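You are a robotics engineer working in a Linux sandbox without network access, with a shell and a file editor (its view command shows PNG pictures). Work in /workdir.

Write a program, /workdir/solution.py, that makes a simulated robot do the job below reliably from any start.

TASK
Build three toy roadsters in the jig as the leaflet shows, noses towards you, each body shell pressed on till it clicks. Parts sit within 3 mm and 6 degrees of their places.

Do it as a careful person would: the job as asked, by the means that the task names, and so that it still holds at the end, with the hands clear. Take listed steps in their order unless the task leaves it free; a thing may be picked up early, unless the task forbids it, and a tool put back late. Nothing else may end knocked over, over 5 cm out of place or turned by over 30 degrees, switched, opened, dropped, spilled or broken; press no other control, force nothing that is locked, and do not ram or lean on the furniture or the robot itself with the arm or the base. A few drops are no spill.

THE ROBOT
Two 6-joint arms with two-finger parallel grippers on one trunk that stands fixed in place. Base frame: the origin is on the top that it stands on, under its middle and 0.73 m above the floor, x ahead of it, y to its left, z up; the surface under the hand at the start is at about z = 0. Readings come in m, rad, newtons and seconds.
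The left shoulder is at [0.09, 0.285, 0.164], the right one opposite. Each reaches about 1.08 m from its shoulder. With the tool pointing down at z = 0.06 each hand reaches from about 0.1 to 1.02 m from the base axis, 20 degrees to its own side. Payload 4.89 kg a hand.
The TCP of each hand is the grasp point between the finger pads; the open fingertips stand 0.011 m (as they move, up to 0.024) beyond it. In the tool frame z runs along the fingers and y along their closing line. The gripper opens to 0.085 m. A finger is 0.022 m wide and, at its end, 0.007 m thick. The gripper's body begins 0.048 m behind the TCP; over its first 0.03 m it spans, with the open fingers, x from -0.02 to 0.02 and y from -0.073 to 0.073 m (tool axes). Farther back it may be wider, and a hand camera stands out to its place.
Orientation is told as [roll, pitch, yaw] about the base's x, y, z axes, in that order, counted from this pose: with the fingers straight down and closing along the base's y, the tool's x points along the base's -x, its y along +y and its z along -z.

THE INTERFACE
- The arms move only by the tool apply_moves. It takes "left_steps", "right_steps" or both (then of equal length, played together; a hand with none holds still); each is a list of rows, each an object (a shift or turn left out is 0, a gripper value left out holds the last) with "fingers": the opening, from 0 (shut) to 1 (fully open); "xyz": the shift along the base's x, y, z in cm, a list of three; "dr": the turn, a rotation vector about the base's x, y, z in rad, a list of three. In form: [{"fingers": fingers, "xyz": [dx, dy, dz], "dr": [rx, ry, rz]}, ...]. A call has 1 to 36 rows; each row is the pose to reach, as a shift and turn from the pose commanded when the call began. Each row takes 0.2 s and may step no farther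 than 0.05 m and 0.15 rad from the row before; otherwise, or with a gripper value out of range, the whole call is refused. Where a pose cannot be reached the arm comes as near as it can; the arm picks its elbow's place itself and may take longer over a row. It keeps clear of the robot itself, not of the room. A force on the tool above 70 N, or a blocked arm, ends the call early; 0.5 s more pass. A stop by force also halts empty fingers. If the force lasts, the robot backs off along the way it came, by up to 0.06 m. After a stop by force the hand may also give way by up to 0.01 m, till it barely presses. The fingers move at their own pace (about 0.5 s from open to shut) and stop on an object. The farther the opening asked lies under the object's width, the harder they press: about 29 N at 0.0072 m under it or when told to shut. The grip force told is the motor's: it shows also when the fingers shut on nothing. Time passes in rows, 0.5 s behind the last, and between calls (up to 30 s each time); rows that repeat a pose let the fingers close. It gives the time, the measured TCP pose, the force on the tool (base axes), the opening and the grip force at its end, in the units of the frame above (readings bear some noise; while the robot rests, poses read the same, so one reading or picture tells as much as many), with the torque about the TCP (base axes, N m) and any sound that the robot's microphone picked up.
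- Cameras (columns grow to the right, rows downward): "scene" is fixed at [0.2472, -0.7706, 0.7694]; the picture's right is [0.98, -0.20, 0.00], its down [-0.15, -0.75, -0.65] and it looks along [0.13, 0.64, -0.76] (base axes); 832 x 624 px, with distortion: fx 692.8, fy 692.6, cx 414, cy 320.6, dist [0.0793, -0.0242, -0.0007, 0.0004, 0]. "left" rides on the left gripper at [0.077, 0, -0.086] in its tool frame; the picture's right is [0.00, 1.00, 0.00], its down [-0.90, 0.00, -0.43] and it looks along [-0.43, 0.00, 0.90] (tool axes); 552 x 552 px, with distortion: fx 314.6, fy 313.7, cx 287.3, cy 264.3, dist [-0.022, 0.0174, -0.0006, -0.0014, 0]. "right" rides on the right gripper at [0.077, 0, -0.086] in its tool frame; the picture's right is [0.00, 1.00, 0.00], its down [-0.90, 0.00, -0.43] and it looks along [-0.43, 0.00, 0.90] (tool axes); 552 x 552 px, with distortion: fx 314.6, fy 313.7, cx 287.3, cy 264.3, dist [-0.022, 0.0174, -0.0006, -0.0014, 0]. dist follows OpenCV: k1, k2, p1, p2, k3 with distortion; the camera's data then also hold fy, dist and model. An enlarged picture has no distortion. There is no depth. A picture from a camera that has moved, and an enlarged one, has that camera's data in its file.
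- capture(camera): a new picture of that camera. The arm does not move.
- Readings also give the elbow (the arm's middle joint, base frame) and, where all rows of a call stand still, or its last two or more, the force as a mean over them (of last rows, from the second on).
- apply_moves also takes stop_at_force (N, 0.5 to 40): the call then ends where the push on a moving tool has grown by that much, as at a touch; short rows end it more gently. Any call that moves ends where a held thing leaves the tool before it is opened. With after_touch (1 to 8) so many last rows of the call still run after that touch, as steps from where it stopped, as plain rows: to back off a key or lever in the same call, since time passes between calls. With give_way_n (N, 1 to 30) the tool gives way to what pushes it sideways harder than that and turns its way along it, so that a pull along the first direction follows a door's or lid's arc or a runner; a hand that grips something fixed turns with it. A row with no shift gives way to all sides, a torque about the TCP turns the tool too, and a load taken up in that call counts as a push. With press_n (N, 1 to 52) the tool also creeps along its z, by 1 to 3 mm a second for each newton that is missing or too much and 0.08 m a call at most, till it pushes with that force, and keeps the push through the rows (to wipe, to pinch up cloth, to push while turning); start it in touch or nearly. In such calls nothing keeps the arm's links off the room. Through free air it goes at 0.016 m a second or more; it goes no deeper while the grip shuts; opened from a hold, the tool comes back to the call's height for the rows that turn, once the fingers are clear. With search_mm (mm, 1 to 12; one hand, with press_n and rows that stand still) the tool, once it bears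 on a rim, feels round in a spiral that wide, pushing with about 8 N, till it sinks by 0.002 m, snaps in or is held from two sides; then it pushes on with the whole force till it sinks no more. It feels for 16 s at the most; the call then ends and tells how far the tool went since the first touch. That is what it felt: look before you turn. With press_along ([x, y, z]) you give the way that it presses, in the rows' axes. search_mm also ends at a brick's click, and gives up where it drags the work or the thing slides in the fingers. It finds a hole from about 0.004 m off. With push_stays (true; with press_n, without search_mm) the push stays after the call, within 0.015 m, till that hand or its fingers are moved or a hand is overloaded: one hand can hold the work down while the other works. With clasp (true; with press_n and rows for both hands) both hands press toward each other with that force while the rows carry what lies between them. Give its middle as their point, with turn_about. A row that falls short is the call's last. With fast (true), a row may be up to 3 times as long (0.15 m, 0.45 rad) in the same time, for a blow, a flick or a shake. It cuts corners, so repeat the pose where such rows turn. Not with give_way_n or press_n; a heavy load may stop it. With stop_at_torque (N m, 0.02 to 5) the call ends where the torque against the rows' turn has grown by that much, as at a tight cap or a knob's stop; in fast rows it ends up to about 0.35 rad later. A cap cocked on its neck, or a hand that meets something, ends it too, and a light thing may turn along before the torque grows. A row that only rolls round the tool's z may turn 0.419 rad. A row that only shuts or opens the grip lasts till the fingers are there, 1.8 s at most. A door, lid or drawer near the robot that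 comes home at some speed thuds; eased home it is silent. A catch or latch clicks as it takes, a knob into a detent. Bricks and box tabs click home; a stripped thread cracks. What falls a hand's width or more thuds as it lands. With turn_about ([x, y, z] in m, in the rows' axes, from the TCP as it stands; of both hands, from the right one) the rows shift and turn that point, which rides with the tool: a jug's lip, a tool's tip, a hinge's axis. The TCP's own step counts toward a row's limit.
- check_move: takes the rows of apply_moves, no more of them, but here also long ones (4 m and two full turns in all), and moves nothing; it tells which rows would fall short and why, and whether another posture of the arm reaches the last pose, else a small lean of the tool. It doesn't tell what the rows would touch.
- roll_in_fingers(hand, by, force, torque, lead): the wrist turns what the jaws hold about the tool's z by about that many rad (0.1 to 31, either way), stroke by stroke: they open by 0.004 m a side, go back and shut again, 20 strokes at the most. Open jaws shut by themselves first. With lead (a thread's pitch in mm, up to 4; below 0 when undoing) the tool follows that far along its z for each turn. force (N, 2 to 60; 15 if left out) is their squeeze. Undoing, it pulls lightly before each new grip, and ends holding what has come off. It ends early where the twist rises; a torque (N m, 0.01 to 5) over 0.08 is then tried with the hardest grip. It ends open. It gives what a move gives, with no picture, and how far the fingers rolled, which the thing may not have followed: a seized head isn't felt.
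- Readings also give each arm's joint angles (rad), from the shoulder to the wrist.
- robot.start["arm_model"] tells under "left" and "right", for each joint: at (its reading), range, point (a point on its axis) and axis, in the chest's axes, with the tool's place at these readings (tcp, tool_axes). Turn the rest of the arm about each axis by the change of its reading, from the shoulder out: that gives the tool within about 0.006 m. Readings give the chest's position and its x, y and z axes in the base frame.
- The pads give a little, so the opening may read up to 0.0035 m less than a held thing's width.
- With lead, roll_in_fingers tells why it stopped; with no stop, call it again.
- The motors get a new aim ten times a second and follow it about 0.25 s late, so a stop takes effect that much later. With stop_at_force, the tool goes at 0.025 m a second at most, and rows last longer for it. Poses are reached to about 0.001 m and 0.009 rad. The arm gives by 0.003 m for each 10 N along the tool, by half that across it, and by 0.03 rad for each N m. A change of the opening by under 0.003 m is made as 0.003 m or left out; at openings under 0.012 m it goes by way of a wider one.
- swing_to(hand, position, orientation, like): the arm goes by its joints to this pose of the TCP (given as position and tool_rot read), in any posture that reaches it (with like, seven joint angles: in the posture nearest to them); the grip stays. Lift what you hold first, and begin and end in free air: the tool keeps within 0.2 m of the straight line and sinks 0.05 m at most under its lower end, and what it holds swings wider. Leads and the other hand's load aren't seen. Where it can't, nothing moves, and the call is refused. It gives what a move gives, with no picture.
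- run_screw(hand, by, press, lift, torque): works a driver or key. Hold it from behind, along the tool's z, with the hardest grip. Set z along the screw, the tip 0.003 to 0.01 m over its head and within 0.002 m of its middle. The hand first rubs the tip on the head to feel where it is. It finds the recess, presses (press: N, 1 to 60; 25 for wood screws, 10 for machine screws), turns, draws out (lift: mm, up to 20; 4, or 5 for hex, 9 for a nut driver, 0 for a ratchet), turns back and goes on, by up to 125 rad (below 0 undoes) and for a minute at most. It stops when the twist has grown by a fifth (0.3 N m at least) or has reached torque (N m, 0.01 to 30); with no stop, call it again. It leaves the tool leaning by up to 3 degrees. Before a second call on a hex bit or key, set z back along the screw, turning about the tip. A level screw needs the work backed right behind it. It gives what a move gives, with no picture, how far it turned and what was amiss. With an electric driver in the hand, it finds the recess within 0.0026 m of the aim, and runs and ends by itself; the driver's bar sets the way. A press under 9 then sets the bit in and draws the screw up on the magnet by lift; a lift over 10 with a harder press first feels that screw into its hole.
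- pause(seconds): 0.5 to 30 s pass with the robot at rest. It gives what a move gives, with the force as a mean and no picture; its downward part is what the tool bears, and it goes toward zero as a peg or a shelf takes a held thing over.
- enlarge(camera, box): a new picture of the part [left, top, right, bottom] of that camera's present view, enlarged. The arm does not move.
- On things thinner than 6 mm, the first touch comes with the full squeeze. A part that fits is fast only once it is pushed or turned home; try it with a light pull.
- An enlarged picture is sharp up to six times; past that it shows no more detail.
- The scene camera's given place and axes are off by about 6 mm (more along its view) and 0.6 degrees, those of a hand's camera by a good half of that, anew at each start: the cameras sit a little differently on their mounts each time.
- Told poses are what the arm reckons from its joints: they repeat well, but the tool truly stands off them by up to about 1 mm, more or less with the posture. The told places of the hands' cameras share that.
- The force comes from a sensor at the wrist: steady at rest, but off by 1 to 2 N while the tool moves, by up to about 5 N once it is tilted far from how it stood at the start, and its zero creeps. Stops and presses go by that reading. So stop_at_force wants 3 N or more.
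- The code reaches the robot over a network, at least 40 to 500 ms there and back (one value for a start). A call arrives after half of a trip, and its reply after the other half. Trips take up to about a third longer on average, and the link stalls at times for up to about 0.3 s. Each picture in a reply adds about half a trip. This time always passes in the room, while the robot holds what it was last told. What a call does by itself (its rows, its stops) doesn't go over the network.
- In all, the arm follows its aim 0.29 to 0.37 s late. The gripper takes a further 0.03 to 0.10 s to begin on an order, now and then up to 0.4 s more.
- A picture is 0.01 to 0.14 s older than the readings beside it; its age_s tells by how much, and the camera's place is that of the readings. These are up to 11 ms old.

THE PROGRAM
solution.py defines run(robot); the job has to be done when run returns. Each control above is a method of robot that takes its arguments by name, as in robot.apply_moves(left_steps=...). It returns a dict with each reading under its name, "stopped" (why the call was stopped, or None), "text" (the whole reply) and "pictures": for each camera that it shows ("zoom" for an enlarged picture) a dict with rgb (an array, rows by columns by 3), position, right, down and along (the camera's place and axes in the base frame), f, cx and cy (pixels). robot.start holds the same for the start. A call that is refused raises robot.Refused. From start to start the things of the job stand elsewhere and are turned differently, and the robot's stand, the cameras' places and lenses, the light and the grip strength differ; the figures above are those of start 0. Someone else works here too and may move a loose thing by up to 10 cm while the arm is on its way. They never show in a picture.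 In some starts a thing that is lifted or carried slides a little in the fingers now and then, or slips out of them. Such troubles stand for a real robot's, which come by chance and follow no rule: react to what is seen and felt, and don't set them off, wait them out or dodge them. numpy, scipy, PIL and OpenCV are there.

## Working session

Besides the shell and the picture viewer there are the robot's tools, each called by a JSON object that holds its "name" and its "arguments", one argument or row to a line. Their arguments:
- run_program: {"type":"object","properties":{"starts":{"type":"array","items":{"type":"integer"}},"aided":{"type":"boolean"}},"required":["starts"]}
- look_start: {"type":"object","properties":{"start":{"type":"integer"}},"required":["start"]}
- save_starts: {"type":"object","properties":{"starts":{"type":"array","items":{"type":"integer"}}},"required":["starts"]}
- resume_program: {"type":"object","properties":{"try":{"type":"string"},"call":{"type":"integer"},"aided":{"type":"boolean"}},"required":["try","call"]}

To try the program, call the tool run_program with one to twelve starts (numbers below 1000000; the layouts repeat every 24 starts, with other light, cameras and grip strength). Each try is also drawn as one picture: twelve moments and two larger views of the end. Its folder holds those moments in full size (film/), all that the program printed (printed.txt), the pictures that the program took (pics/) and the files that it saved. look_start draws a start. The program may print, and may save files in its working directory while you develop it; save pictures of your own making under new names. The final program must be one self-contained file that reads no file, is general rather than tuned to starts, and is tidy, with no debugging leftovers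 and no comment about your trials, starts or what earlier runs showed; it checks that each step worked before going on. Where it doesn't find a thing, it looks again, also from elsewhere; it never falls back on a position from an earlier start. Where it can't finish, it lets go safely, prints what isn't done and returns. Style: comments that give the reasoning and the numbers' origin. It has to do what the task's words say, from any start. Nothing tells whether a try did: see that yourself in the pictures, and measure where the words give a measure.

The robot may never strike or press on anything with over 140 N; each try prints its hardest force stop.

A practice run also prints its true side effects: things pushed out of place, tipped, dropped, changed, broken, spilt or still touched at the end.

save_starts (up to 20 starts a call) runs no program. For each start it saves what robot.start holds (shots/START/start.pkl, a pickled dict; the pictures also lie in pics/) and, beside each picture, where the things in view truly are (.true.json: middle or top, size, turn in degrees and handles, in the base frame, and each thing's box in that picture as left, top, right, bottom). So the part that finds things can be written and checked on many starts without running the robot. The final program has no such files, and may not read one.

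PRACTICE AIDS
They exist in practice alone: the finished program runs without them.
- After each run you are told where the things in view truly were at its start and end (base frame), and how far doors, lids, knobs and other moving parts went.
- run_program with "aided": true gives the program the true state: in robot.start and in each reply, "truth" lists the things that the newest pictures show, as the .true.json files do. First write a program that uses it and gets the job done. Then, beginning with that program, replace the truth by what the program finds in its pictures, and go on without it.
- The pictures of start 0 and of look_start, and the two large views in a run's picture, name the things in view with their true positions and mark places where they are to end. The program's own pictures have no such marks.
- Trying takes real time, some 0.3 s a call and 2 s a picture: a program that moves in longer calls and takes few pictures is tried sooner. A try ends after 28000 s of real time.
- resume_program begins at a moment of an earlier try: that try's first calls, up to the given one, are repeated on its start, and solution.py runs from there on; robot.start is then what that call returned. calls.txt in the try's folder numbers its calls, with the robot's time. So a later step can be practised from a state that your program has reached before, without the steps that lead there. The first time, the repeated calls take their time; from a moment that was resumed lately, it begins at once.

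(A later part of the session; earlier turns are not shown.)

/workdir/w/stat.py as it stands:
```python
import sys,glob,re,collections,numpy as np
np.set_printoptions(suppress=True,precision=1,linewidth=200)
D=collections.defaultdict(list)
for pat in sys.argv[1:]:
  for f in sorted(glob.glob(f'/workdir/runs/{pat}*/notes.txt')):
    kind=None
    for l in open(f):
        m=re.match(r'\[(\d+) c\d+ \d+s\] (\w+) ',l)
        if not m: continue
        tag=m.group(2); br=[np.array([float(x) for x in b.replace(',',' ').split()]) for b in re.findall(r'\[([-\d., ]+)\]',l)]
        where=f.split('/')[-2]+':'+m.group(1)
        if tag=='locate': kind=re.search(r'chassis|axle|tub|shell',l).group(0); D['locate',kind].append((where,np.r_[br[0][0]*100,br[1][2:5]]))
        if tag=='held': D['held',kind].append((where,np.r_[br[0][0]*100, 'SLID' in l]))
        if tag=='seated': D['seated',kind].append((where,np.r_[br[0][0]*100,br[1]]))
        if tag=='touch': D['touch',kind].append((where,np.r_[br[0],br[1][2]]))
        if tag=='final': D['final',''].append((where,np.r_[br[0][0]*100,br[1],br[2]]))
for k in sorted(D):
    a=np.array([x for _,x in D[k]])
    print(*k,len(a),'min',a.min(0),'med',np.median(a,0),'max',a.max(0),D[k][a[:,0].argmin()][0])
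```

{"name": "run_program", "arguments": {
  "starts": [48,49,50,51,52,53,54,55,56,57,58,59],
  "aided": true
}}

```text
start 48: the program ran to its end; ended at 743 s after 298 calls; force stops 0; side effects: none; picture: runs/019_start48/film.png
truly, at the start (base frame, m): roadster chassis middle [0.318, 0.225, 0.007], turned -92.0 degrees; wheel axle middle [0.426, 0.284, 0.013], turned 34.0 degrees; wheel axle middle [0.444, 0.258, 0.013], turned 34.0 degrees; seat tub middle [0.383, -0.17, 0.013], turned -14.0 degrees; roadster chassis middle [0.15, 0.216, 0.007], turned -103.0 degrees; wheel axle middle [0.463, 0.232, 0.013], turned 34.0 degrees; wheel axle middle [0.481, 0.205, 0.013], turned 34.0 degrees; seat tub middle [0.321, -0.335, 0.013], turned -1.0 degrees; roadster chassis middle [0.259, 0.393, 0.007], turned -98.0 degrees; wheel axle middle [0.499, 0.179, 0.013], turned 34.0 degrees; wheel axle middle [0.517, 0.153, 0.013], turned 34.0 degrees; seat tub middle [0.196, -0.437, 0.013], turned -108.0 degrees; body shell middle [0.238, -0.169, 0.015], turned -107.0 degrees; body shell middle [0.258, -0.253, 0.015], turned -94.0 degrees; body shell middle [0.2, -0.345, 0.015], turned -93.0 degrees; roadster leaflet middle [0.57, -0.293, 0.133], turned -76.0 degrees
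truly, at the end (base frame, m): wheel axle middle [0.314, -0.069, 0.018], turned -90.0 degrees; wheel axle middle [0.248, -0.068, 0.018], turned -90.0 degrees; seat tub middle [0.281, -0.068, 0.03], turned -90.0 degrees; roadster chassis middle [0.281, 0.02, 0.021], turned -90.0 degrees; wheel axle middle [0.316, 0.019, 0.018], turned -90.0 degrees; wheel axle middle [0.249, 0.107, 0.018], turned -90.0 degrees; seat tub middle [0.283, 0.02, 0.03], turned -90.0 degrees; wheel axle middle [0.249, 0.02, 0.018], turned -90.0 degrees; wheel axle middle [0.316, 0.108, 0.018], turned -90.0 degrees; seat tub middle [0.283, 0.108, 0.03], turned -90.0 degrees; body shell middle [0.281, -0.068, 0.031], turned -90.0 degrees; body shell middle [0.281, 0.02, 0.031], turned -90.0 degrees; body shell middle [0.281, 0.108, 0.031], turned -90.0 degrees
Three roadsters stand in the jig.
END 743s sim, 1389s real

start 49: the program ran to its end; ended at 694 s after 314 calls; force stops 0; side effects: none; picture: runs/019_start49/film.png
truly, at the start (base frame, m): roadster chassis middle [0.227, 0.176, 0.007], turned -94.0 degrees; wheel axle middle [0.354, 0.347, 0.013], turned 3.0 degrees; wheel axle middle [0.356, 0.315, 0.013], turned 3.0 degrees; seat tub middle [0.366, -0.228, 0.013], turned -13.0 degrees; roadster chassis middle [0.215, 0.25, 0.007], turned -94.0 degrees; wheel axle middle [0.358, 0.283, 0.013], turned 3.0 degrees; wheel axle middle [0.359, 0.251, 0.013], turned 3.0 degrees; seat tub middle [0.303, -0.372, 0.013], turned -21.0 degrees; roadster chassis middle [0.24, 0.335, 0.007], turned -114.0 degrees; wheel axle middle [0.361, 0.219, 0.013], turned 3.0 degrees; wheel axle middle [0.363, 0.187, 0.013], turned 3.0 degrees; seat tub middle [0.319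, -0.495, 0.013], turned -98.0 degrees; body shell middle [0.119, -0.215, 0.015], turned -88.0 degrees; body shell middle [0.254, -0.262, 0.015], turned -78.0 degrees; body shell middle [0.197, -0.377, 0.015], turned -101.0 degrees; roadster leaflet middle [0.563, -0.295, 0.133], turned -71.0 degrees
truly, at the end (base frame, m): wheel axle middle [0.315, -0.119, 0.018], turned -90.0 degrees; wheel axle middle [0.249, -0.119, 0.018], turned -91.0 degrees; seat tub middle [0.283, -0.118, 0.03], turned -90.0 degrees; roadster chassis middle [0.281, -0.03, 0.021], turned -90.0 degrees; wheel axle middle [0.25, -0.031, 0.018], turned -90.0 degrees; wheel axle middle [0.315, -0.031, 0.018], turned -90.0 degrees; seat tub middle [0.283, -0.03, 0.03], turned -90.0 degrees; wheel axle middle [0.249, 0.058, 0.018], turned -90.0 degrees; wheel axle middle [0.315, 0.058, 0.018], turned -90.0 degrees; seat tub middle [0.282, 0.058, 0.03], turned -90.0 degrees; body shell middle [0.281, -0.118, 0.031], turned -90.0 degrees; body shell middle [0.281, -0.03, 0.031], turned -90.0 degrees; body shell middle [0.281, 0.058, 0.031], turned -90.0 degrees
Trying again: the fingers did not get hold of the seat tub as planned.
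Three roadsters stand in the jig.
END 694s sim, 1378s real

start 50: the program ran to its end; ended at 635 s after 296 calls; force stops 0; side effects: none; picture: runs/019_start50/film.png
truly, at the start (base frame, m): roadster chassis middle [0.155, 0.148, 0.007], turned -58.0 degrees; wheel axle middle [0.493, 0.326, 0.013], turned -24.0 degrees; wheel axle middle [0.48, 0.297, 0.013], turned -24.0 degrees; seat tub middle [0.355, -0.232, 0.013], turned -9.0 degrees; wheel axle middle [0.467, 0.267, 0.013], turned -24.0 degrees; wheel axle middle [0.454, 0.238, 0.013], turned -24.0 degrees; seat tub middle [0.354, -0.406, 0.013], turned 18.0 degrees; roadster chassis middle [0.248, 0.329, 0.007], turned -59.0 degrees; wheel axle middle [0.441, 0.209, 0.013], turned -24.0 degrees; wheel axle middle [0.429, 0.18, 0.013], turned -24.0 degrees; body shell middle [0.234, -0.209, 0.015], turned -89.0 degrees; body shell middle [0.257, -0.294, 0.015], turned -111.0 degrees; body shell middle [0.241, -0.389, 0.015], turned -94.0 degrees; roadster leaflet middle [0.518, -0.377, 0.133], turned -83.0 degrees; axle rack middle [0.461, 0.253, 0.004], turned -114.0 degrees
truly, at the end (base frame, m): roadster chassis middle [0.281, -0.031, 0.021], turned -90.0 degrees; wheel axle middle [0.249, 0.058, 0.018], turned -90.0 degrees; wheel axle middle [0.315, -0.031, 0.018], turned -90.0 degrees; seat tub middle [0.282, -0.118, 0.03], turned -90.0 degrees; wheel axle middle [0.315, 0.058, 0.018], turned -90.0 degrees; wheel axle middle [0.315, -0.118, 0.018], turned -90.0 degrees; seat tub middle [0.283, -0.031, 0.03], turned -90.0 degrees; wheel axle middle [0.25, -0.03, 0.018], turned -90.0 degrees; wheel axle middle [0.249, -0.118, 0.018], turned -90.0 degrees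; seat tub middle [0.283, 0.058, 0.03], turned -91.0 degrees; body shell middle [0.281, -0.118, 0.031], turned -90.0 degrees; body shell middle [0.281, -0.031, 0.031], turned -90.0 degrees; body shell middle [0.282, 0.057, 0.031], turned -90.0 degrees
Three roadsters stand in the jig.
END 635s sim, 1301s real

start 51: the program ran to its end; ended at 685 s after 302 calls; force stops 0; side effects: none; picture: runs/019_start51/film.png
truly, at the start (base frame, m): roadster chassis middle [0.189, 0.205, 0.007], turned -83.0 degrees; wheel axle middle [0.466, 0.355, 0.013], turned 1.0 degrees; wheel axle middle [0.467, 0.323, 0.013], turned 1.0 degrees; seat tub middle [0.367, -0.194, 0.013], turned 3.0 degrees; roadster chassis middle [0.352, 0.2, 0.007], turned -96.0 degrees; wheel axle middle [0.467, 0.291, 0.013], turned 1.0 degrees; wheel axle middle [0.468, 0.259, 0.013], turned 1.0 degrees; seat tub middle [0.338, -0.355, 0.013], turned -10.0 degrees; roadster chassis middle [0.351, 0.281, 0.007], turned -68.0 degrees; wheel axle middle [0.469, 0.227, 0.013], turned 1.0 degrees; wheel axle middle [0.47, 0.195, 0.013], turned 1.0 degrees; seat tub middle [0.28, -0.445, 0.013], turned -114.0 degrees; body shell middle [0.255, -0.18, 0.015], turned -93.0 degrees; body shell middle [0.249, -0.25, 0.015], turned -85.0 degrees; body shell middle [0.235, -0.328, 0.015], turned -85.0 degrees; axle rack middle [0.468, 0.275, 0.004], turned -89.0 degrees
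truly, at the end (base frame, m): wheel axle middle [0.249, -0.068, 0.018], turned -90.0 degrees; wheel axle middle [0.25, 0.019, 0.018], turned -90.0 degrees; seat tub middle [0.283, -0.069, 0.03], turned -90.0 degrees; roadster chassis middle [0.281, -0.068, 0.021], turned -90.0 degrees; wheel axle middle [0.315, -0.068, 0.018], turned -90.0 degrees; wheel axle middle [0.316, 0.019, 0.018], turned -90.0 degrees; seat tub middle [0.283, 0.02, 0.03], turned -90.0 degrees; roadster chassis middle [0.281, 0.02, 0.021], turned -90.0 degrees; wheel axle middle [0.315, 0.108, 0.018], turned -90.0 degrees; wheel axle middle [0.249, 0.107, 0.018], turned -90.0 degrees; seat tub middle [0.283, 0.107, 0.03], turned -90.0 degrees; body shell middle [0.281, -0.068, 0.031], turned -91.0 degrees; body shell middle [0.281, 0.02, 0.031], turned -90.0 degrees; body shell middle [0.281, 0.108, 0.031], turned -90.0 degrees
Trying again: the seat tub is not where it was seen.
Three roadsters stand in the jig.
END 685s sim, 1412s real

start 52: the program ran to its end; ended at 800 s after 337 calls; force stops 0; side effects: none; picture: runs/019_start52/film.png
truly, at the start (base frame, m): roadster chassis middle [0.272, 0.26, 0.007], turned -93.0 degrees; wheel axle middle [0.486, 0.345, 0.013], turned -18.0 degrees; wheel axle middle [0.476, 0.314, 0.013], turned -18.0 degrees; seat tub middle [0.438, -0.124, 0.013], turned 10.0 degrees; roadster chassis middle [0.179, 0.331, 0.007], turned -76.0 degrees; wheel axle middle [0.466, 0.284, 0.013], turned -18.0 degrees; wheel axle middle [0.456, 0.253, 0.013], turned -18.0 degrees; seat tub middle [0.365, -0.167, 0.013], turned 28.0 degrees; roadster chassis middle [0.233, 0.433, 0.007], turned -77.0 degrees; wheel axle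 middle [0.446, 0.223, 0.013], turned -18.0 degrees; wheel axle middle [0.436, 0.192, 0.013], turned -18.0 degrees; seat tub middle [0.373, -0.314, 0.013], turned -93.0 degrees; body shell middle [0.147, -0.095, 0.015], turned -99.0 degrees; body shell middle [0.147, -0.188, 0.015], turned -87.0 degrees; body shell middle [0.193, -0.295, 0.015], turned -93.0 degrees; roadster leaflet middle [0.598, -0.223, 0.133], turned -97.0 degrees
truly, at the end (base frame, m): roadster chassis middle [0.281, -0.018, 0.021], turned -90.0 degrees; wheel axle middle [0.25, 0.158, 0.018], turned -91.0 degrees; wheel axle middle [0.315, 0.158, 0.018], turned -90.0 degrees; seat tub middle [0.283, 0.158, 0.03], turned -90.0 degrees; roadster chassis middle [0.281, 0.158, 0.021], turned -90.0 degrees; wheel axle middle [0.25, 0.07, 0.018], turned -90.0 degrees; wheel axle middle [0.316, 0.069, 0.018], turned -91.0 degrees; seat tub middle [0.283, 0.07, 0.03], turned -90.0 degrees; roadster chassis middle [0.282, 0.069, 0.021], turned -90.0 degrees; wheel axle middle [0.249, -0.018, 0.018], turned -90.0 degrees; wheel axle middle [0.315, -0.018, 0.018], turned -90.0 degrees; seat tub middle [0.282, -0.017, 0.03], turned -90.0 degrees; body shell middle [0.281, -0.018, 0.031], turned -90.0 degrees; body shell middle [0.282, 0.069, 0.031], turned -90.0 degrees; body shell middle [0.281, 0.158, 0.031], turned -90.0 degrees
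Trying again: the chassis slipped out of the fingers.
Trying again: the wheel axle slipped out of the fingers.
Three roadsters stand in the jig.
END 800s sim, 1528s real

start 53: the program ran to its end; ended at 645 s after 291 calls; force stops 0; side effects: none; picture: runs/019_start53/film.png
truly, at the start (base frame, m): roadster chassis middle [0.174, 0.245, 0.007], turned -59.0 degrees; wheel axle middle [0.438, 0.408, 0.013], turned -11.0 degrees; wheel axle middle [0.432, 0.376, 0.013], turned -11.0 degrees; seat tub middle [0.359, -0.159, 0.013], turned 20.0 degrees; roadster chassis middle [0.29, 0.337, 0.007], turned -73.0 degrees; wheel axle middle [0.425, 0.345, 0.013], turned -11.0 degrees; wheel axle middle [0.419, 0.314, 0.013], turned -11.0 degrees; seat tub middle [0.358, -0.261, 0.013], turned 7.0 degrees; roadster chassis middle [0.256, 0.415, 0.007], turned -88.0 degrees; wheel axle middle [0.413, 0.282, 0.013], turned -11.0 degrees; wheel axle middle [0.407, 0.251, 0.013], turned -11.0 degrees; seat tub middle [0.331, -0.358, 0.013], turned -105.0 degrees; body shell middle [0.239, -0.128, 0.015], turned -91.0 degrees; body shell middle [0.249, -0.198, 0.015], turned -84.0 degrees; body shell middle [0.189, -0.279, 0.015], turned -106.0 degrees; roadster leaflet middle [0.575, -0.274, 0.133], turned -106.0 degrees
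truly, at the end (base frame, m): roadster chassis middle [0.281, 0.07, 0.021], turned -90.0 degrees; wheel axle middle [0.25, 0.158, 0.018], turned -90.0 degrees; wheel axle middle [0.315, 0.158, 0.018], turned -90.0 degrees; seat tub middle [0.281, -0.018, 0.03], turned -90.0 degrees; roadster chassis middle [0.281, -0.018, 0.021], turned -90.0 degrees; wheel axle middle [0.249, 0.071, 0.018], turned -90.0 degrees; wheel axle middle [0.316, 0.07, 0.018], turned -90.0 degrees; seat tub middle [0.282, 0.071, 0.03], turned -90.0 degrees; roadster chassis middle [0.282, 0.158, 0.021], turned -90.0 degrees; wheel axle middle [0.314, -0.018, 0.018], turned -90.0 degrees; wheel axle middle [0.248, -0.018, 0.018], turned -90.0 degrees; seat tub middle [0.282, 0.158, 0.03], turned -90.0 degrees; body shell middle [0.281, -0.018, 0.031], turned -90.0 degrees; body shell middle [0.281, 0.07, 0.031], turned -90.0 degrees; body shell middle [0.282, 0.158, 0.031], turned -90.0 degrees
Three roadsters stand in the jig.
END 645s sim, 1287s real

start 54: the program ran to its end; ended at 675 s after 295 calls; force stops 0; side effects: none; picture: runs/019_start54/film.png
truly, at the start (base frame, m): roadster chassis middle [0.171, 0.264, 0.007], turned -96.0 degrees; wheel axle middle [0.428, 0.388, 0.013], turned -15.0 degrees; wheel axle middle [0.42, 0.357, 0.013], turned -15.0 degrees; seat tub middle [0.39, -0.079, 0.013], turned -13.0 degrees; roadster chassis middle [0.217, 0.336, 0.007], turned -104.0 degrees; wheel axle middle [0.412, 0.326, 0.013], turned -15.0 degrees; wheel axle middle [0.404, 0.295, 0.013], turned -15.0 degrees; seat tub middle [0.375, -0.272, 0.013], turned 26.0 degrees; wheel axle middle [0.395, 0.264, 0.013], turned -15.0 degrees;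 wheel axle middle [0.387, 0.233, 0.013], turned -15.0 degrees; seat tub middle [0.126, -0.265, 0.013], turned -96.0 degrees; body shell middle [0.166, -0.118, 0.015], turned -94.0 degrees; body shell middle [0.253, -0.195, 0.015], turned -95.0 degrees; body shell middle [0.252, -0.285, 0.015], turned -80.0 degrees; roadster leaflet middle [0.569, -0.284, 0.133], turned -95.0 degrees; axle rack middle [0.408, 0.311, 0.004], turned -105.0 degrees
truly, at the end (base frame, m): roadster chassis middle [0.281, 0.069, 0.021], turned -90.0 degrees; wheel axle middle [0.25, 0.157, 0.018], turned -90.0 degrees; wheel axle middle [0.316, 0.069, 0.018], turned -90.0 degrees; seat tub middle [0.283, 0.07, 0.03], turned -90.0 degrees; wheel axle middle [0.315, -0.019, 0.018], turned -90.0 degrees; wheel axle middle [0.316, 0.157, 0.018], turned -90.0 degrees; seat tub middle [0.282, -0.019, 0.03], turned -90.0 degrees; roadster chassis middle [0.282, 0.158, 0.021], turned -90.0 degrees; wheel axle middle [0.249, 0.07, 0.018], turned -90.0 degrees; wheel axle middle [0.249, -0.019, 0.018], turned -91.0 degrees; seat tub middle [0.283, 0.157, 0.03], turned -90.0 degrees; body shell middle [0.281, 0.069, 0.031], turned -90.0 degrees; body shell middle [0.281, -0.019, 0.031], turned -90.0 degrees; body shell middle [0.282, 0.158, 0.031], turned -91.0 degrees
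Three roadsters stand in the jig.
END 675s sim, 1317s real

start 55: the program ran to its end; ended at 697 s after 318 calls; force stops 0; side effects: none; picture: runs/019_start55/film.png
truly, at the start (base frame, m): roadster chassis middle [0.127, 0.159, 0.007], turned -66.0 degrees; wheel axle middle [0.421, 0.281, 0.013], turned 33.0 degrees; wheel axle middle [0.439, 0.254, 0.013], turned 33.0 degrees; seat tub middle [0.323, -0.258, 0.013], turned 2.0 degrees; roadster chassis middle [0.316, 0.247, 0.007], turned -87.0 degrees; wheel axle middle [0.456, 0.228, 0.013], turned 33.0 degrees; wheel axle middle [0.474, 0.201, 0.013], turned 33.0 degrees; seat tub middle [0.362, -0.354, 0.013], turned 8.0 degrees; roadster chassis middle [0.2, 0.319, 0.007], turned -90.0 degrees; wheel axle middle [0.491, 0.174, 0.013], turned 33.0 degrees; wheel axle middle [0.509, 0.147, 0.013], turned 33.0 degrees; seat tub middle [0.361, -0.456, 0.013], turned -99.0 degrees; body shell middle [0.22, -0.216, 0.015], turned -99.0 degrees; body shell middle [0.201, -0.297, 0.015], turned -81.0 degrees; body shell middle [0.261, -0.384, 0.015], turned -78.0 degrees; roadster leaflet middle [0.574, -0.336, 0.133], turned -75.0 degrees
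truly, at the end (base frame, m): roadster chassis middle [0.281, -0.03, 0.021], turned -90.0 degrees; wheel axle middle [0.315, -0.119, 0.018], turned -90.0 degrees; wheel axle middle [0.315, -0.03, 0.018], turned -90.0 degrees; seat tub middle [0.282, -0.03, 0.03], turned -90.0 degrees; wheel axle middle [0.249, -0.119, 0.018], turned -90.0 degrees; wheel axle middle [0.249, -0.03, 0.018], turned -90.0 degrees; seat tub middle [0.282, -0.119, 0.03], turned -90.0 degrees; roadster chassis middle [0.281, 0.058, 0.021], turned -90.0 degrees; wheel axle middle [0.316, 0.058, 0.018], turned -90.0 degrees; wheel axle middle [0.25, 0.058, 0.018], turned -89.0 degrees; seat tub middle [0.283, 0.058, 0.03], turned -90.0 degrees; body shell middle [0.281, -0.119, 0.031], turned -90.0 degrees; body shell middle [0.281, 0.058, 0.031], turned -90.0 degrees; body shell middle [0.281, -0.03, 0.031], turned -90.0 degrees
Trying again: the fingers did not get hold of the chassis as planned.
Three roadsters stand in the jig.
END 697s sim, 1405s real

start 56: the program ran to its end; ended at 600 s after 295 calls; force stops 0; side effects: none; picture: runs/019_start56/film.png
truly, at the start (base frame, m): roadster chassis middle [0.16, 0.254, 0.007], turned -72.0 degrees; wheel axle middle [0.485, 0.312, 0.013], turned 19.0 degrees; wheel axle middle [0.495, 0.281, 0.013], turned 19.0 degrees; seat tub middle [0.37, -0.089, 0.013], turned -34.0 degrees; roadster chassis middle [0.332, 0.273, 0.007], turned -131.0 degrees; wheel axle middle [0.505, 0.251, 0.013], turned 19.0 degrees; wheel axle middle [0.516, 0.221, 0.013], turned 19.0 degrees; seat tub middle [0.351, -0.222, 0.013], turned -26.0 degrees; roadster chassis middle [0.39, 0.434, 0.007], turned -107.0 degrees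; wheel axle middle [0.526, 0.191, 0.013], turned 19.0 degrees; wheel axle middle [0.537, 0.16, 0.013], turned 19.0 degrees; seat tub middle [0.194, -0.371, 0.013], turned -123.0 degrees; body shell middle [0.228, -0.126, 0.015], turned -78.0 degrees; body shell middle [0.24, -0.2, 0.015], turned -92.0 degrees; body shell middle [0.246, -0.271, 0.015], turned -88.0 degrees; roadster leaflet middle [0.564, -0.249, 0.133], turned -99.0 degrees
truly, at the end (base frame, m): roadster chassis middle [0.282, 0.157, 0.021], turned -90.0 degrees; wheel axle middle [0.315, -0.019, 0.018], turned -90.0 degrees; wheel axle middle [0.249, -0.018, 0.018], turned -90.0 degrees; seat tub middle [0.282, -0.019, 0.03], turned -90.0 degrees; roadster chassis middle [0.281, -0.019, 0.021], turned -90.0 degrees; wheel axle middle [0.316, 0.069, 0.018], turned -90.0 degrees; wheel axle middle [0.25, 0.069, 0.018], turned -90.0 degrees; seat tub middle [0.282, 0.07, 0.03], turned -90.0 degrees; roadster chassis middle [0.281, 0.069, 0.021], turned -90.0 degrees; wheel axle middle [0.315, 0.157, 0.018], turned -90.0 degrees; wheel axle middle [0.25, 0.157, 0.018], turned -90.0 degrees; seat tub middle [0.283, 0.157, 0.03], turned -90.0 degrees; body shell middle [0.281, -0.019, 0.031], turned -90.0 degrees; body shell middle [0.282, 0.157, 0.031], turned -90.0 degrees; body shell middle [0.281, 0.069, 0.031], turned -90.0 degrees
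Three roadsters stand in the jig.
END 600s sim, 1229s real

start 57: the program ran to its end; ended at 655 s after 306 calls; force stops 0; side effects: none; picture: runs/019_start57/film.png
truly, at the start (base frame, m): roadster chassis middle [0.203, 0.246, 0.007], turned -66.0 degrees; wheel axle middle [0.501, 0.365, 0.013], turned 0.0 degrees; wheel axle middle [0.501, 0.333, 0.013], turned 0.0 degrees; seat tub middle [0.346, -0.124, 0.013], turned 15.0 degrees; roadster chassis middle [0.258, 0.331, 0.007], turned -97.0 degrees; wheel axle middle [0.501, 0.301, 0.013], turned 0.0 degrees; wheel axle middle [0.501, 0.269, 0.013], turned 0.0 degrees; seat tub middle [0.345, -0.236, 0.013], turned -11.0 degrees; roadster chassis middle [0.362, 0.429, 0.007], turned -90.0 degrees; wheel axle middle [0.501, 0.237, 0.013], turned 0.0 degrees; wheel axle middle [0.501, 0.205, 0.013], turned 0.0 degrees; seat tub middle [0.328, -0.389, 0.013], turned -102.0 degrees; body shell middle [0.212, -0.104, 0.015], turned -92.0 degrees; body shell middle [0.218, -0.17, 0.015], turned -87.0 degrees; body shell middle [0.214, -0.276, 0.015], turned -101.0 degrees; roadster leaflet middle [0.562, -0.208, 0.133], turned -108.0 degrees
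truly, at the end (base frame, m): wheel axle middle [0.25, -0.018, 0.018], turned -90.0 degrees; wheel axle middle [0.249, 0.071, 0.018], turned -90.0 degrees; seat tub middle [0.283, -0.018, 0.03], turned -90.0 degrees; roadster chassis middle [0.282, 0.07, 0.021], turned -90.0 degrees; wheel axle middle [0.316, -0.018, 0.018], turned -91.0 degrees; wheel axle middle [0.316, 0.071, 0.018], turned -90.0 degrees; seat tub middle [0.283, 0.071, 0.03], turned -90.0 degrees; roadster chassis middle [0.281, -0.018, 0.021], turned -90.0 degrees; wheel axle middle [0.315, 0.158, 0.018], turned -90.0 degrees; wheel axle middle [0.249, 0.158, 0.018], turned -90.0 degrees; seat tub middle [0.283, 0.158, 0.03], turned -90.0 degrees; body shell middle [0.281, -0.018, 0.031], turned -90.0 degrees; body shell middle [0.282, 0.07, 0.031], turned -90.0 degrees; body shell middle [0.282, 0.158, 0.031], turned -90.0 degrees
Trying again: the fingers did not get hold of the body shell as planned.
Three roadsters stand in the jig.
END 655s sim, 1392s real

start 58: the program ran to its end; ended at 866 s after 331 calls; force stops 0; side effects: none; picture: runs/019_start58/film.png
truly, at the start (base frame, m): roadster chassis middle [0.183, 0.161, 0.007], turned -103.0 degrees; wheel axle middle [0.422, 0.332, 0.013], turned -6.0 degrees; wheel axle middle [0.418, 0.3, 0.013], turned -6.0 degrees; seat tub middle [0.347, -0.232, 0.013], turned -1.0 degrees; roadster chassis middle [0.291, 0.249, 0.007], turned -88.0 degrees; wheel axle middle [0.414, 0.268, 0.013], turned -6.0 degrees; wheel axle middle [0.411, 0.236, 0.013], turned -6.0 degrees; seat tub middle [0.372, -0.397, 0.013], turned 23.0 degrees; roadster chassis middle [0.258, 0.349, 0.007], turned -78.0 degrees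; wheel axle middle [0.407, 0.204, 0.013], turned -6.0 degrees; wheel axle middle [0.404, 0.173, 0.013], turned -6.0 degrees; seat tub middle [0.34, -0.497, 0.013], turned -76.0 degrees; body shell middle [0.192, -0.226, 0.015], turned -77.0 degrees; body shell middle [0.26, -0.306, 0.015], turned -89.0 degrees; body shell middle [0.262, -0.384, 0.015], turned -87.0 degrees; roadster leaflet middle [0.571, -0.365, 0.133], turned -103.0 degrees
truly, at the end (base frame, m): roadster chassis middle [0.281, -0.031, 0.021], turned -90.0 degrees; wheel axle middle [0.315, -0.031, 0.018], turned -90.0 degrees; wheel axle middle [0.315, -0.119, 0.018], turned -90.0 degrees; seat tub middle [0.283, -0.03, 0.03], turned -90.0 degrees; roadster chassis middle [0.281, -0.119, 0.021], turned -90.0 degrees; wheel axle middle [0.249, -0.119, 0.018], turned -90.0 degrees; wheel axle middle [0.25, -0.031, 0.018], turned -90.0 degrees; seat tub middle [0.282, -0.119, 0.03], turned -90.0 degrees; wheel axle middle [0.25, 0.057, 0.018], turned -90.0 degrees; wheel axle middle [0.315, 0.057, 0.018], turned -90.0 degrees; seat tub middle [0.283, 0.058, 0.03], turned -90.0 degrees; body shell middle [0.281, -0.119, 0.031], turned -90.0 degrees; body shell middle [0.281, -0.031, 0.031], turned -90.0 degrees; body shell middle [0.281, 0.058, 0.031], turned -90.0 degrees
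Trying again: the body shell is not where it was seen.
Trying again: the body shell slipped out of the fingers.
Three roadsters stand in the jig.
END 866s sim, 1637s real

start 59: the program ran to its end; ended at 834 s after 342 calls; force stops 0; side effects: none; picture: runs/019_start59/film.png
truly, at the start (base frame, m): roadster chassis middle [0.252, 0.257, 0.007], turned -81.0 degrees; wheel axle middle [0.476, 0.378, 0.013], turned 15.0 degrees; wheel axle middle [0.484, 0.347, 0.013], turned 15.0 degrees; seat tub middle [0.361, -0.145, 0.013], turned -19.0 degrees; roadster chassis middle [0.258, 0.346, 0.007], turned -94.0 degrees; wheel axle middle [0.493, 0.316, 0.013], turned 15.0 degrees; wheel axle middle [0.501, 0.285, 0.013], turned 15.0 degrees; seat tub middle [0.36, -0.286, 0.013], turned 9.0 degrees; roadster chassis middle [0.234, 0.456, 0.007], turned -112.0 degrees; wheel axle middle [0.509, 0.254, 0.013], turned 15.0 degrees; wheel axle middle [0.517, 0.223, 0.013], turned 15.0 degrees; seat tub middle [0.134, -0.288, 0.013], turned -89.0 degrees; body shell middle [0.17, -0.113, 0.015], turned -111.0 degrees; body shell middle [0.258, -0.211, 0.015], turned -90.0 degrees; body shell middle [0.264, -0.279, 0.015], turned -91.0 degrees; axle rack middle [0.497, 0.301, 0.004], turned -75.0 degrees
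truly, at the end (base frame, m): wheel axle middle [0.315, -0.018, 0.018], turned -90.0 degrees; wheel axle middle [0.249, -0.018, 0.018], turned -91.0 degrees; seat tub middle [0.282, -0.018, 0.03], turned -90.0 degrees; roadster chassis middle [0.282, 0.07, 0.021], turned -90.0 degrees; wheel axle middle [0.316, 0.069, 0.018], turned -89.0 degrees; wheel axle middle [0.25, 0.07, 0.018], turned -91.0 degrees; seat tub middle [0.283, 0.07, 0.03], turned -90.0 degrees; roadster chassis middle [0.282, 0.158, 0.021], turned -90.0 degrees; wheel axle middle [0.25, 0.158, 0.018], turned -90.0 degrees; wheel axle middle [0.316, 0.158, 0.018], turned -90.0 degrees; seat tub middle [0.283, 0.157, 0.03], turned -89.0 degrees; body shell middle [0.282, 0.07, 0.031], turned -90.0 degrees; body shell middle [0.281, -0.018, 0.031], turned -90.0 degrees; body shell middle [0.282, 0.158, 0.031], turned -90.0 degrees
Trying again: the wheel axle slipped out of the fingers.
Trying again: there is no way to the jig with the seat tub.
Three roadsters stand in the jig.
END 834s sim, 1527s real
```

```bash
cd /workdir; ls; ls w w/src; wc -l w/src/*; python3 w/stat.py 019
```

```text
pics
runs
shots
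solution.py
start0
w
w:
a.png
b.png
build.sh
dev.py
ed.py
fit2.py
fit3.py
fit4.py
fit5.py
fitshape.py
lg.sh
lib0.py
m0.png
m1.png
m2.png
m3.png
mont.py
off.py
ortho.py
probe.py
sabotage.py
sh.sh
shellp.pkl
src
src_016
stat.py
t1.py
t10.py
t11.py
t12.py
t13.py
t14.py
t15.py
t16.py
t17.py
t18.py
t19.py
t2.py
t20.py
t3.py
t4.py
t5.py
t6.py
t7.py
t8.py
t9.py
tf.py
ts.py
ts2.py
ts3.py
ts4.py

w/src:
00_head.py
10_geometry.py
20_models.py
30_vision.py
40_arm.py
50_bench.py
60_finding.py
70_handling.py
   11 w/src/00_head.py
  171 w/src/10_geometry.py
  214 w/src/20_models.py
  251 w/src/30_vision.py
  218 w/src/40_arm.py
  166 w/src/50_bench.py
  316 w/src/60_finding.py
  410 w/src/70_handling.py
 1757 total
final  36 min [69.  -0.6 -0.8 -0.2 -0.2 -0.2 -0.6] med [83.   0.3 -0.3  0.1  0.   0.1  0.1] max [87.   0.7  0.6  0.5  0.2  0.4  0.5] 019_start59:165
held axle 150 min [80.  0.] med [89.  0.] max [96.  1.] 019_start49:60
held chassis 73 min [69.  0.] med [82.  0.] max [89.  0.] 019_start49:27
held shell 73 min [76.  0.] med [85.  0.] max [90.  1.] 019_start49:143
held tub 73 min [79.  0.] med [84.  0.] max [88.  0.] 019_start49:107
locate axle 74 min [83.   8.9 -0.4 -0.6] med [90.  12.9  0.   0. ] max [97.  13.4  0.2  0.3] 019_start48:73
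locate chassis 38 min [67.  -0.8 -0.6 -0.3] med [78.  -0.1 -0.1  0.1] max [87.   0.5  0.2  0.9] 019_start54:25
locate shell 39 min [ 7.  -0.6 -0.6 -0.3] med [82.  -0.1  0.   0. ] max [89.   4.   1.   7.6] 019_start58:115
locate tub 39 min [ 9.  -0.6 -0.7 -0.3] med [82.  -0.1  0.   0.1] max [88.   0.9  1.2  0.2] 019_start51:89
seated axle 72 min [71.  -0.6 -0.4 -0.2 -0.4 -0.  -0.7] med [85.5 -0.1  0.   0.   0.1  0.  -0.1] max [93.   0.2  0.6  0.9  0.5 -0.   0.1] 019_start49:79
seated chassis 36 min [63.  -0.4 -0.7 -0.3 -1.2 -0.4 -0.4] med [76.   0.1  0.  -0.1 -0.2  0.  -0.1] max [80.   0.6  0.4  0.1  0.5  0.8  0.3] 019_start54:39
seated shell 36 min [79.  -1.  -0.6 -0.6 -0.6 -0.4 -0.4] med [85.  -0.1 -0.2 -0.2 -0.1 -0.1  0.1] max [90.   0.8  0.2  0.2  0.4  0.3  0.5] 019_start49:150
seated tub 36 min [70.  -0.4 -0.4  0.  -0.7 -0.4 -0.4] med [78.   0.1  0.1  0.2  0.   0.   0. ] max [85.   0.7  0.6  0.4  0.5  0.3  0.3] 019_start54:105
touch axle 72 min [-0.7 -0.4  1.5 -0.3 -0.3 -0.4 -0.5] med [0.  0.  2.1 0.  0.  0.  0.3] max [0.6 0.6 2.6 0.3 0.3 0.3 1.5] 019_start51:54
touch chassis 36 min [-0.5 -0.5 -0.7 -0.2 -0.5 -0.3  0.1] med [ 0.2  0.  -0.3  0.  -0.1  0.   3. ] max [0.9 0.6 0.3 0.2 0.3 0.2 5.3] 019_start49:38
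touch shell 36 min [-0.3 -0.6  0.  -0.3 -0.3 -0.3  0.4] med [ 0.2 -0.2  0.8  0.   0.   0.   1.8] max [0.9 0.4 1.5 0.3 0.2 0.3 5.9] 019_start56:131
touch tub 36 min [-0.3 -0.5 -0.7 -0.3 -0.2 -0.3 -0.2] med [ 0.1  0.1 -0.1  0.   0.   0.   3.9] max [0.7 0.7 0.4 0.3 0.2 0.3 6.2] 019_start48:94
```

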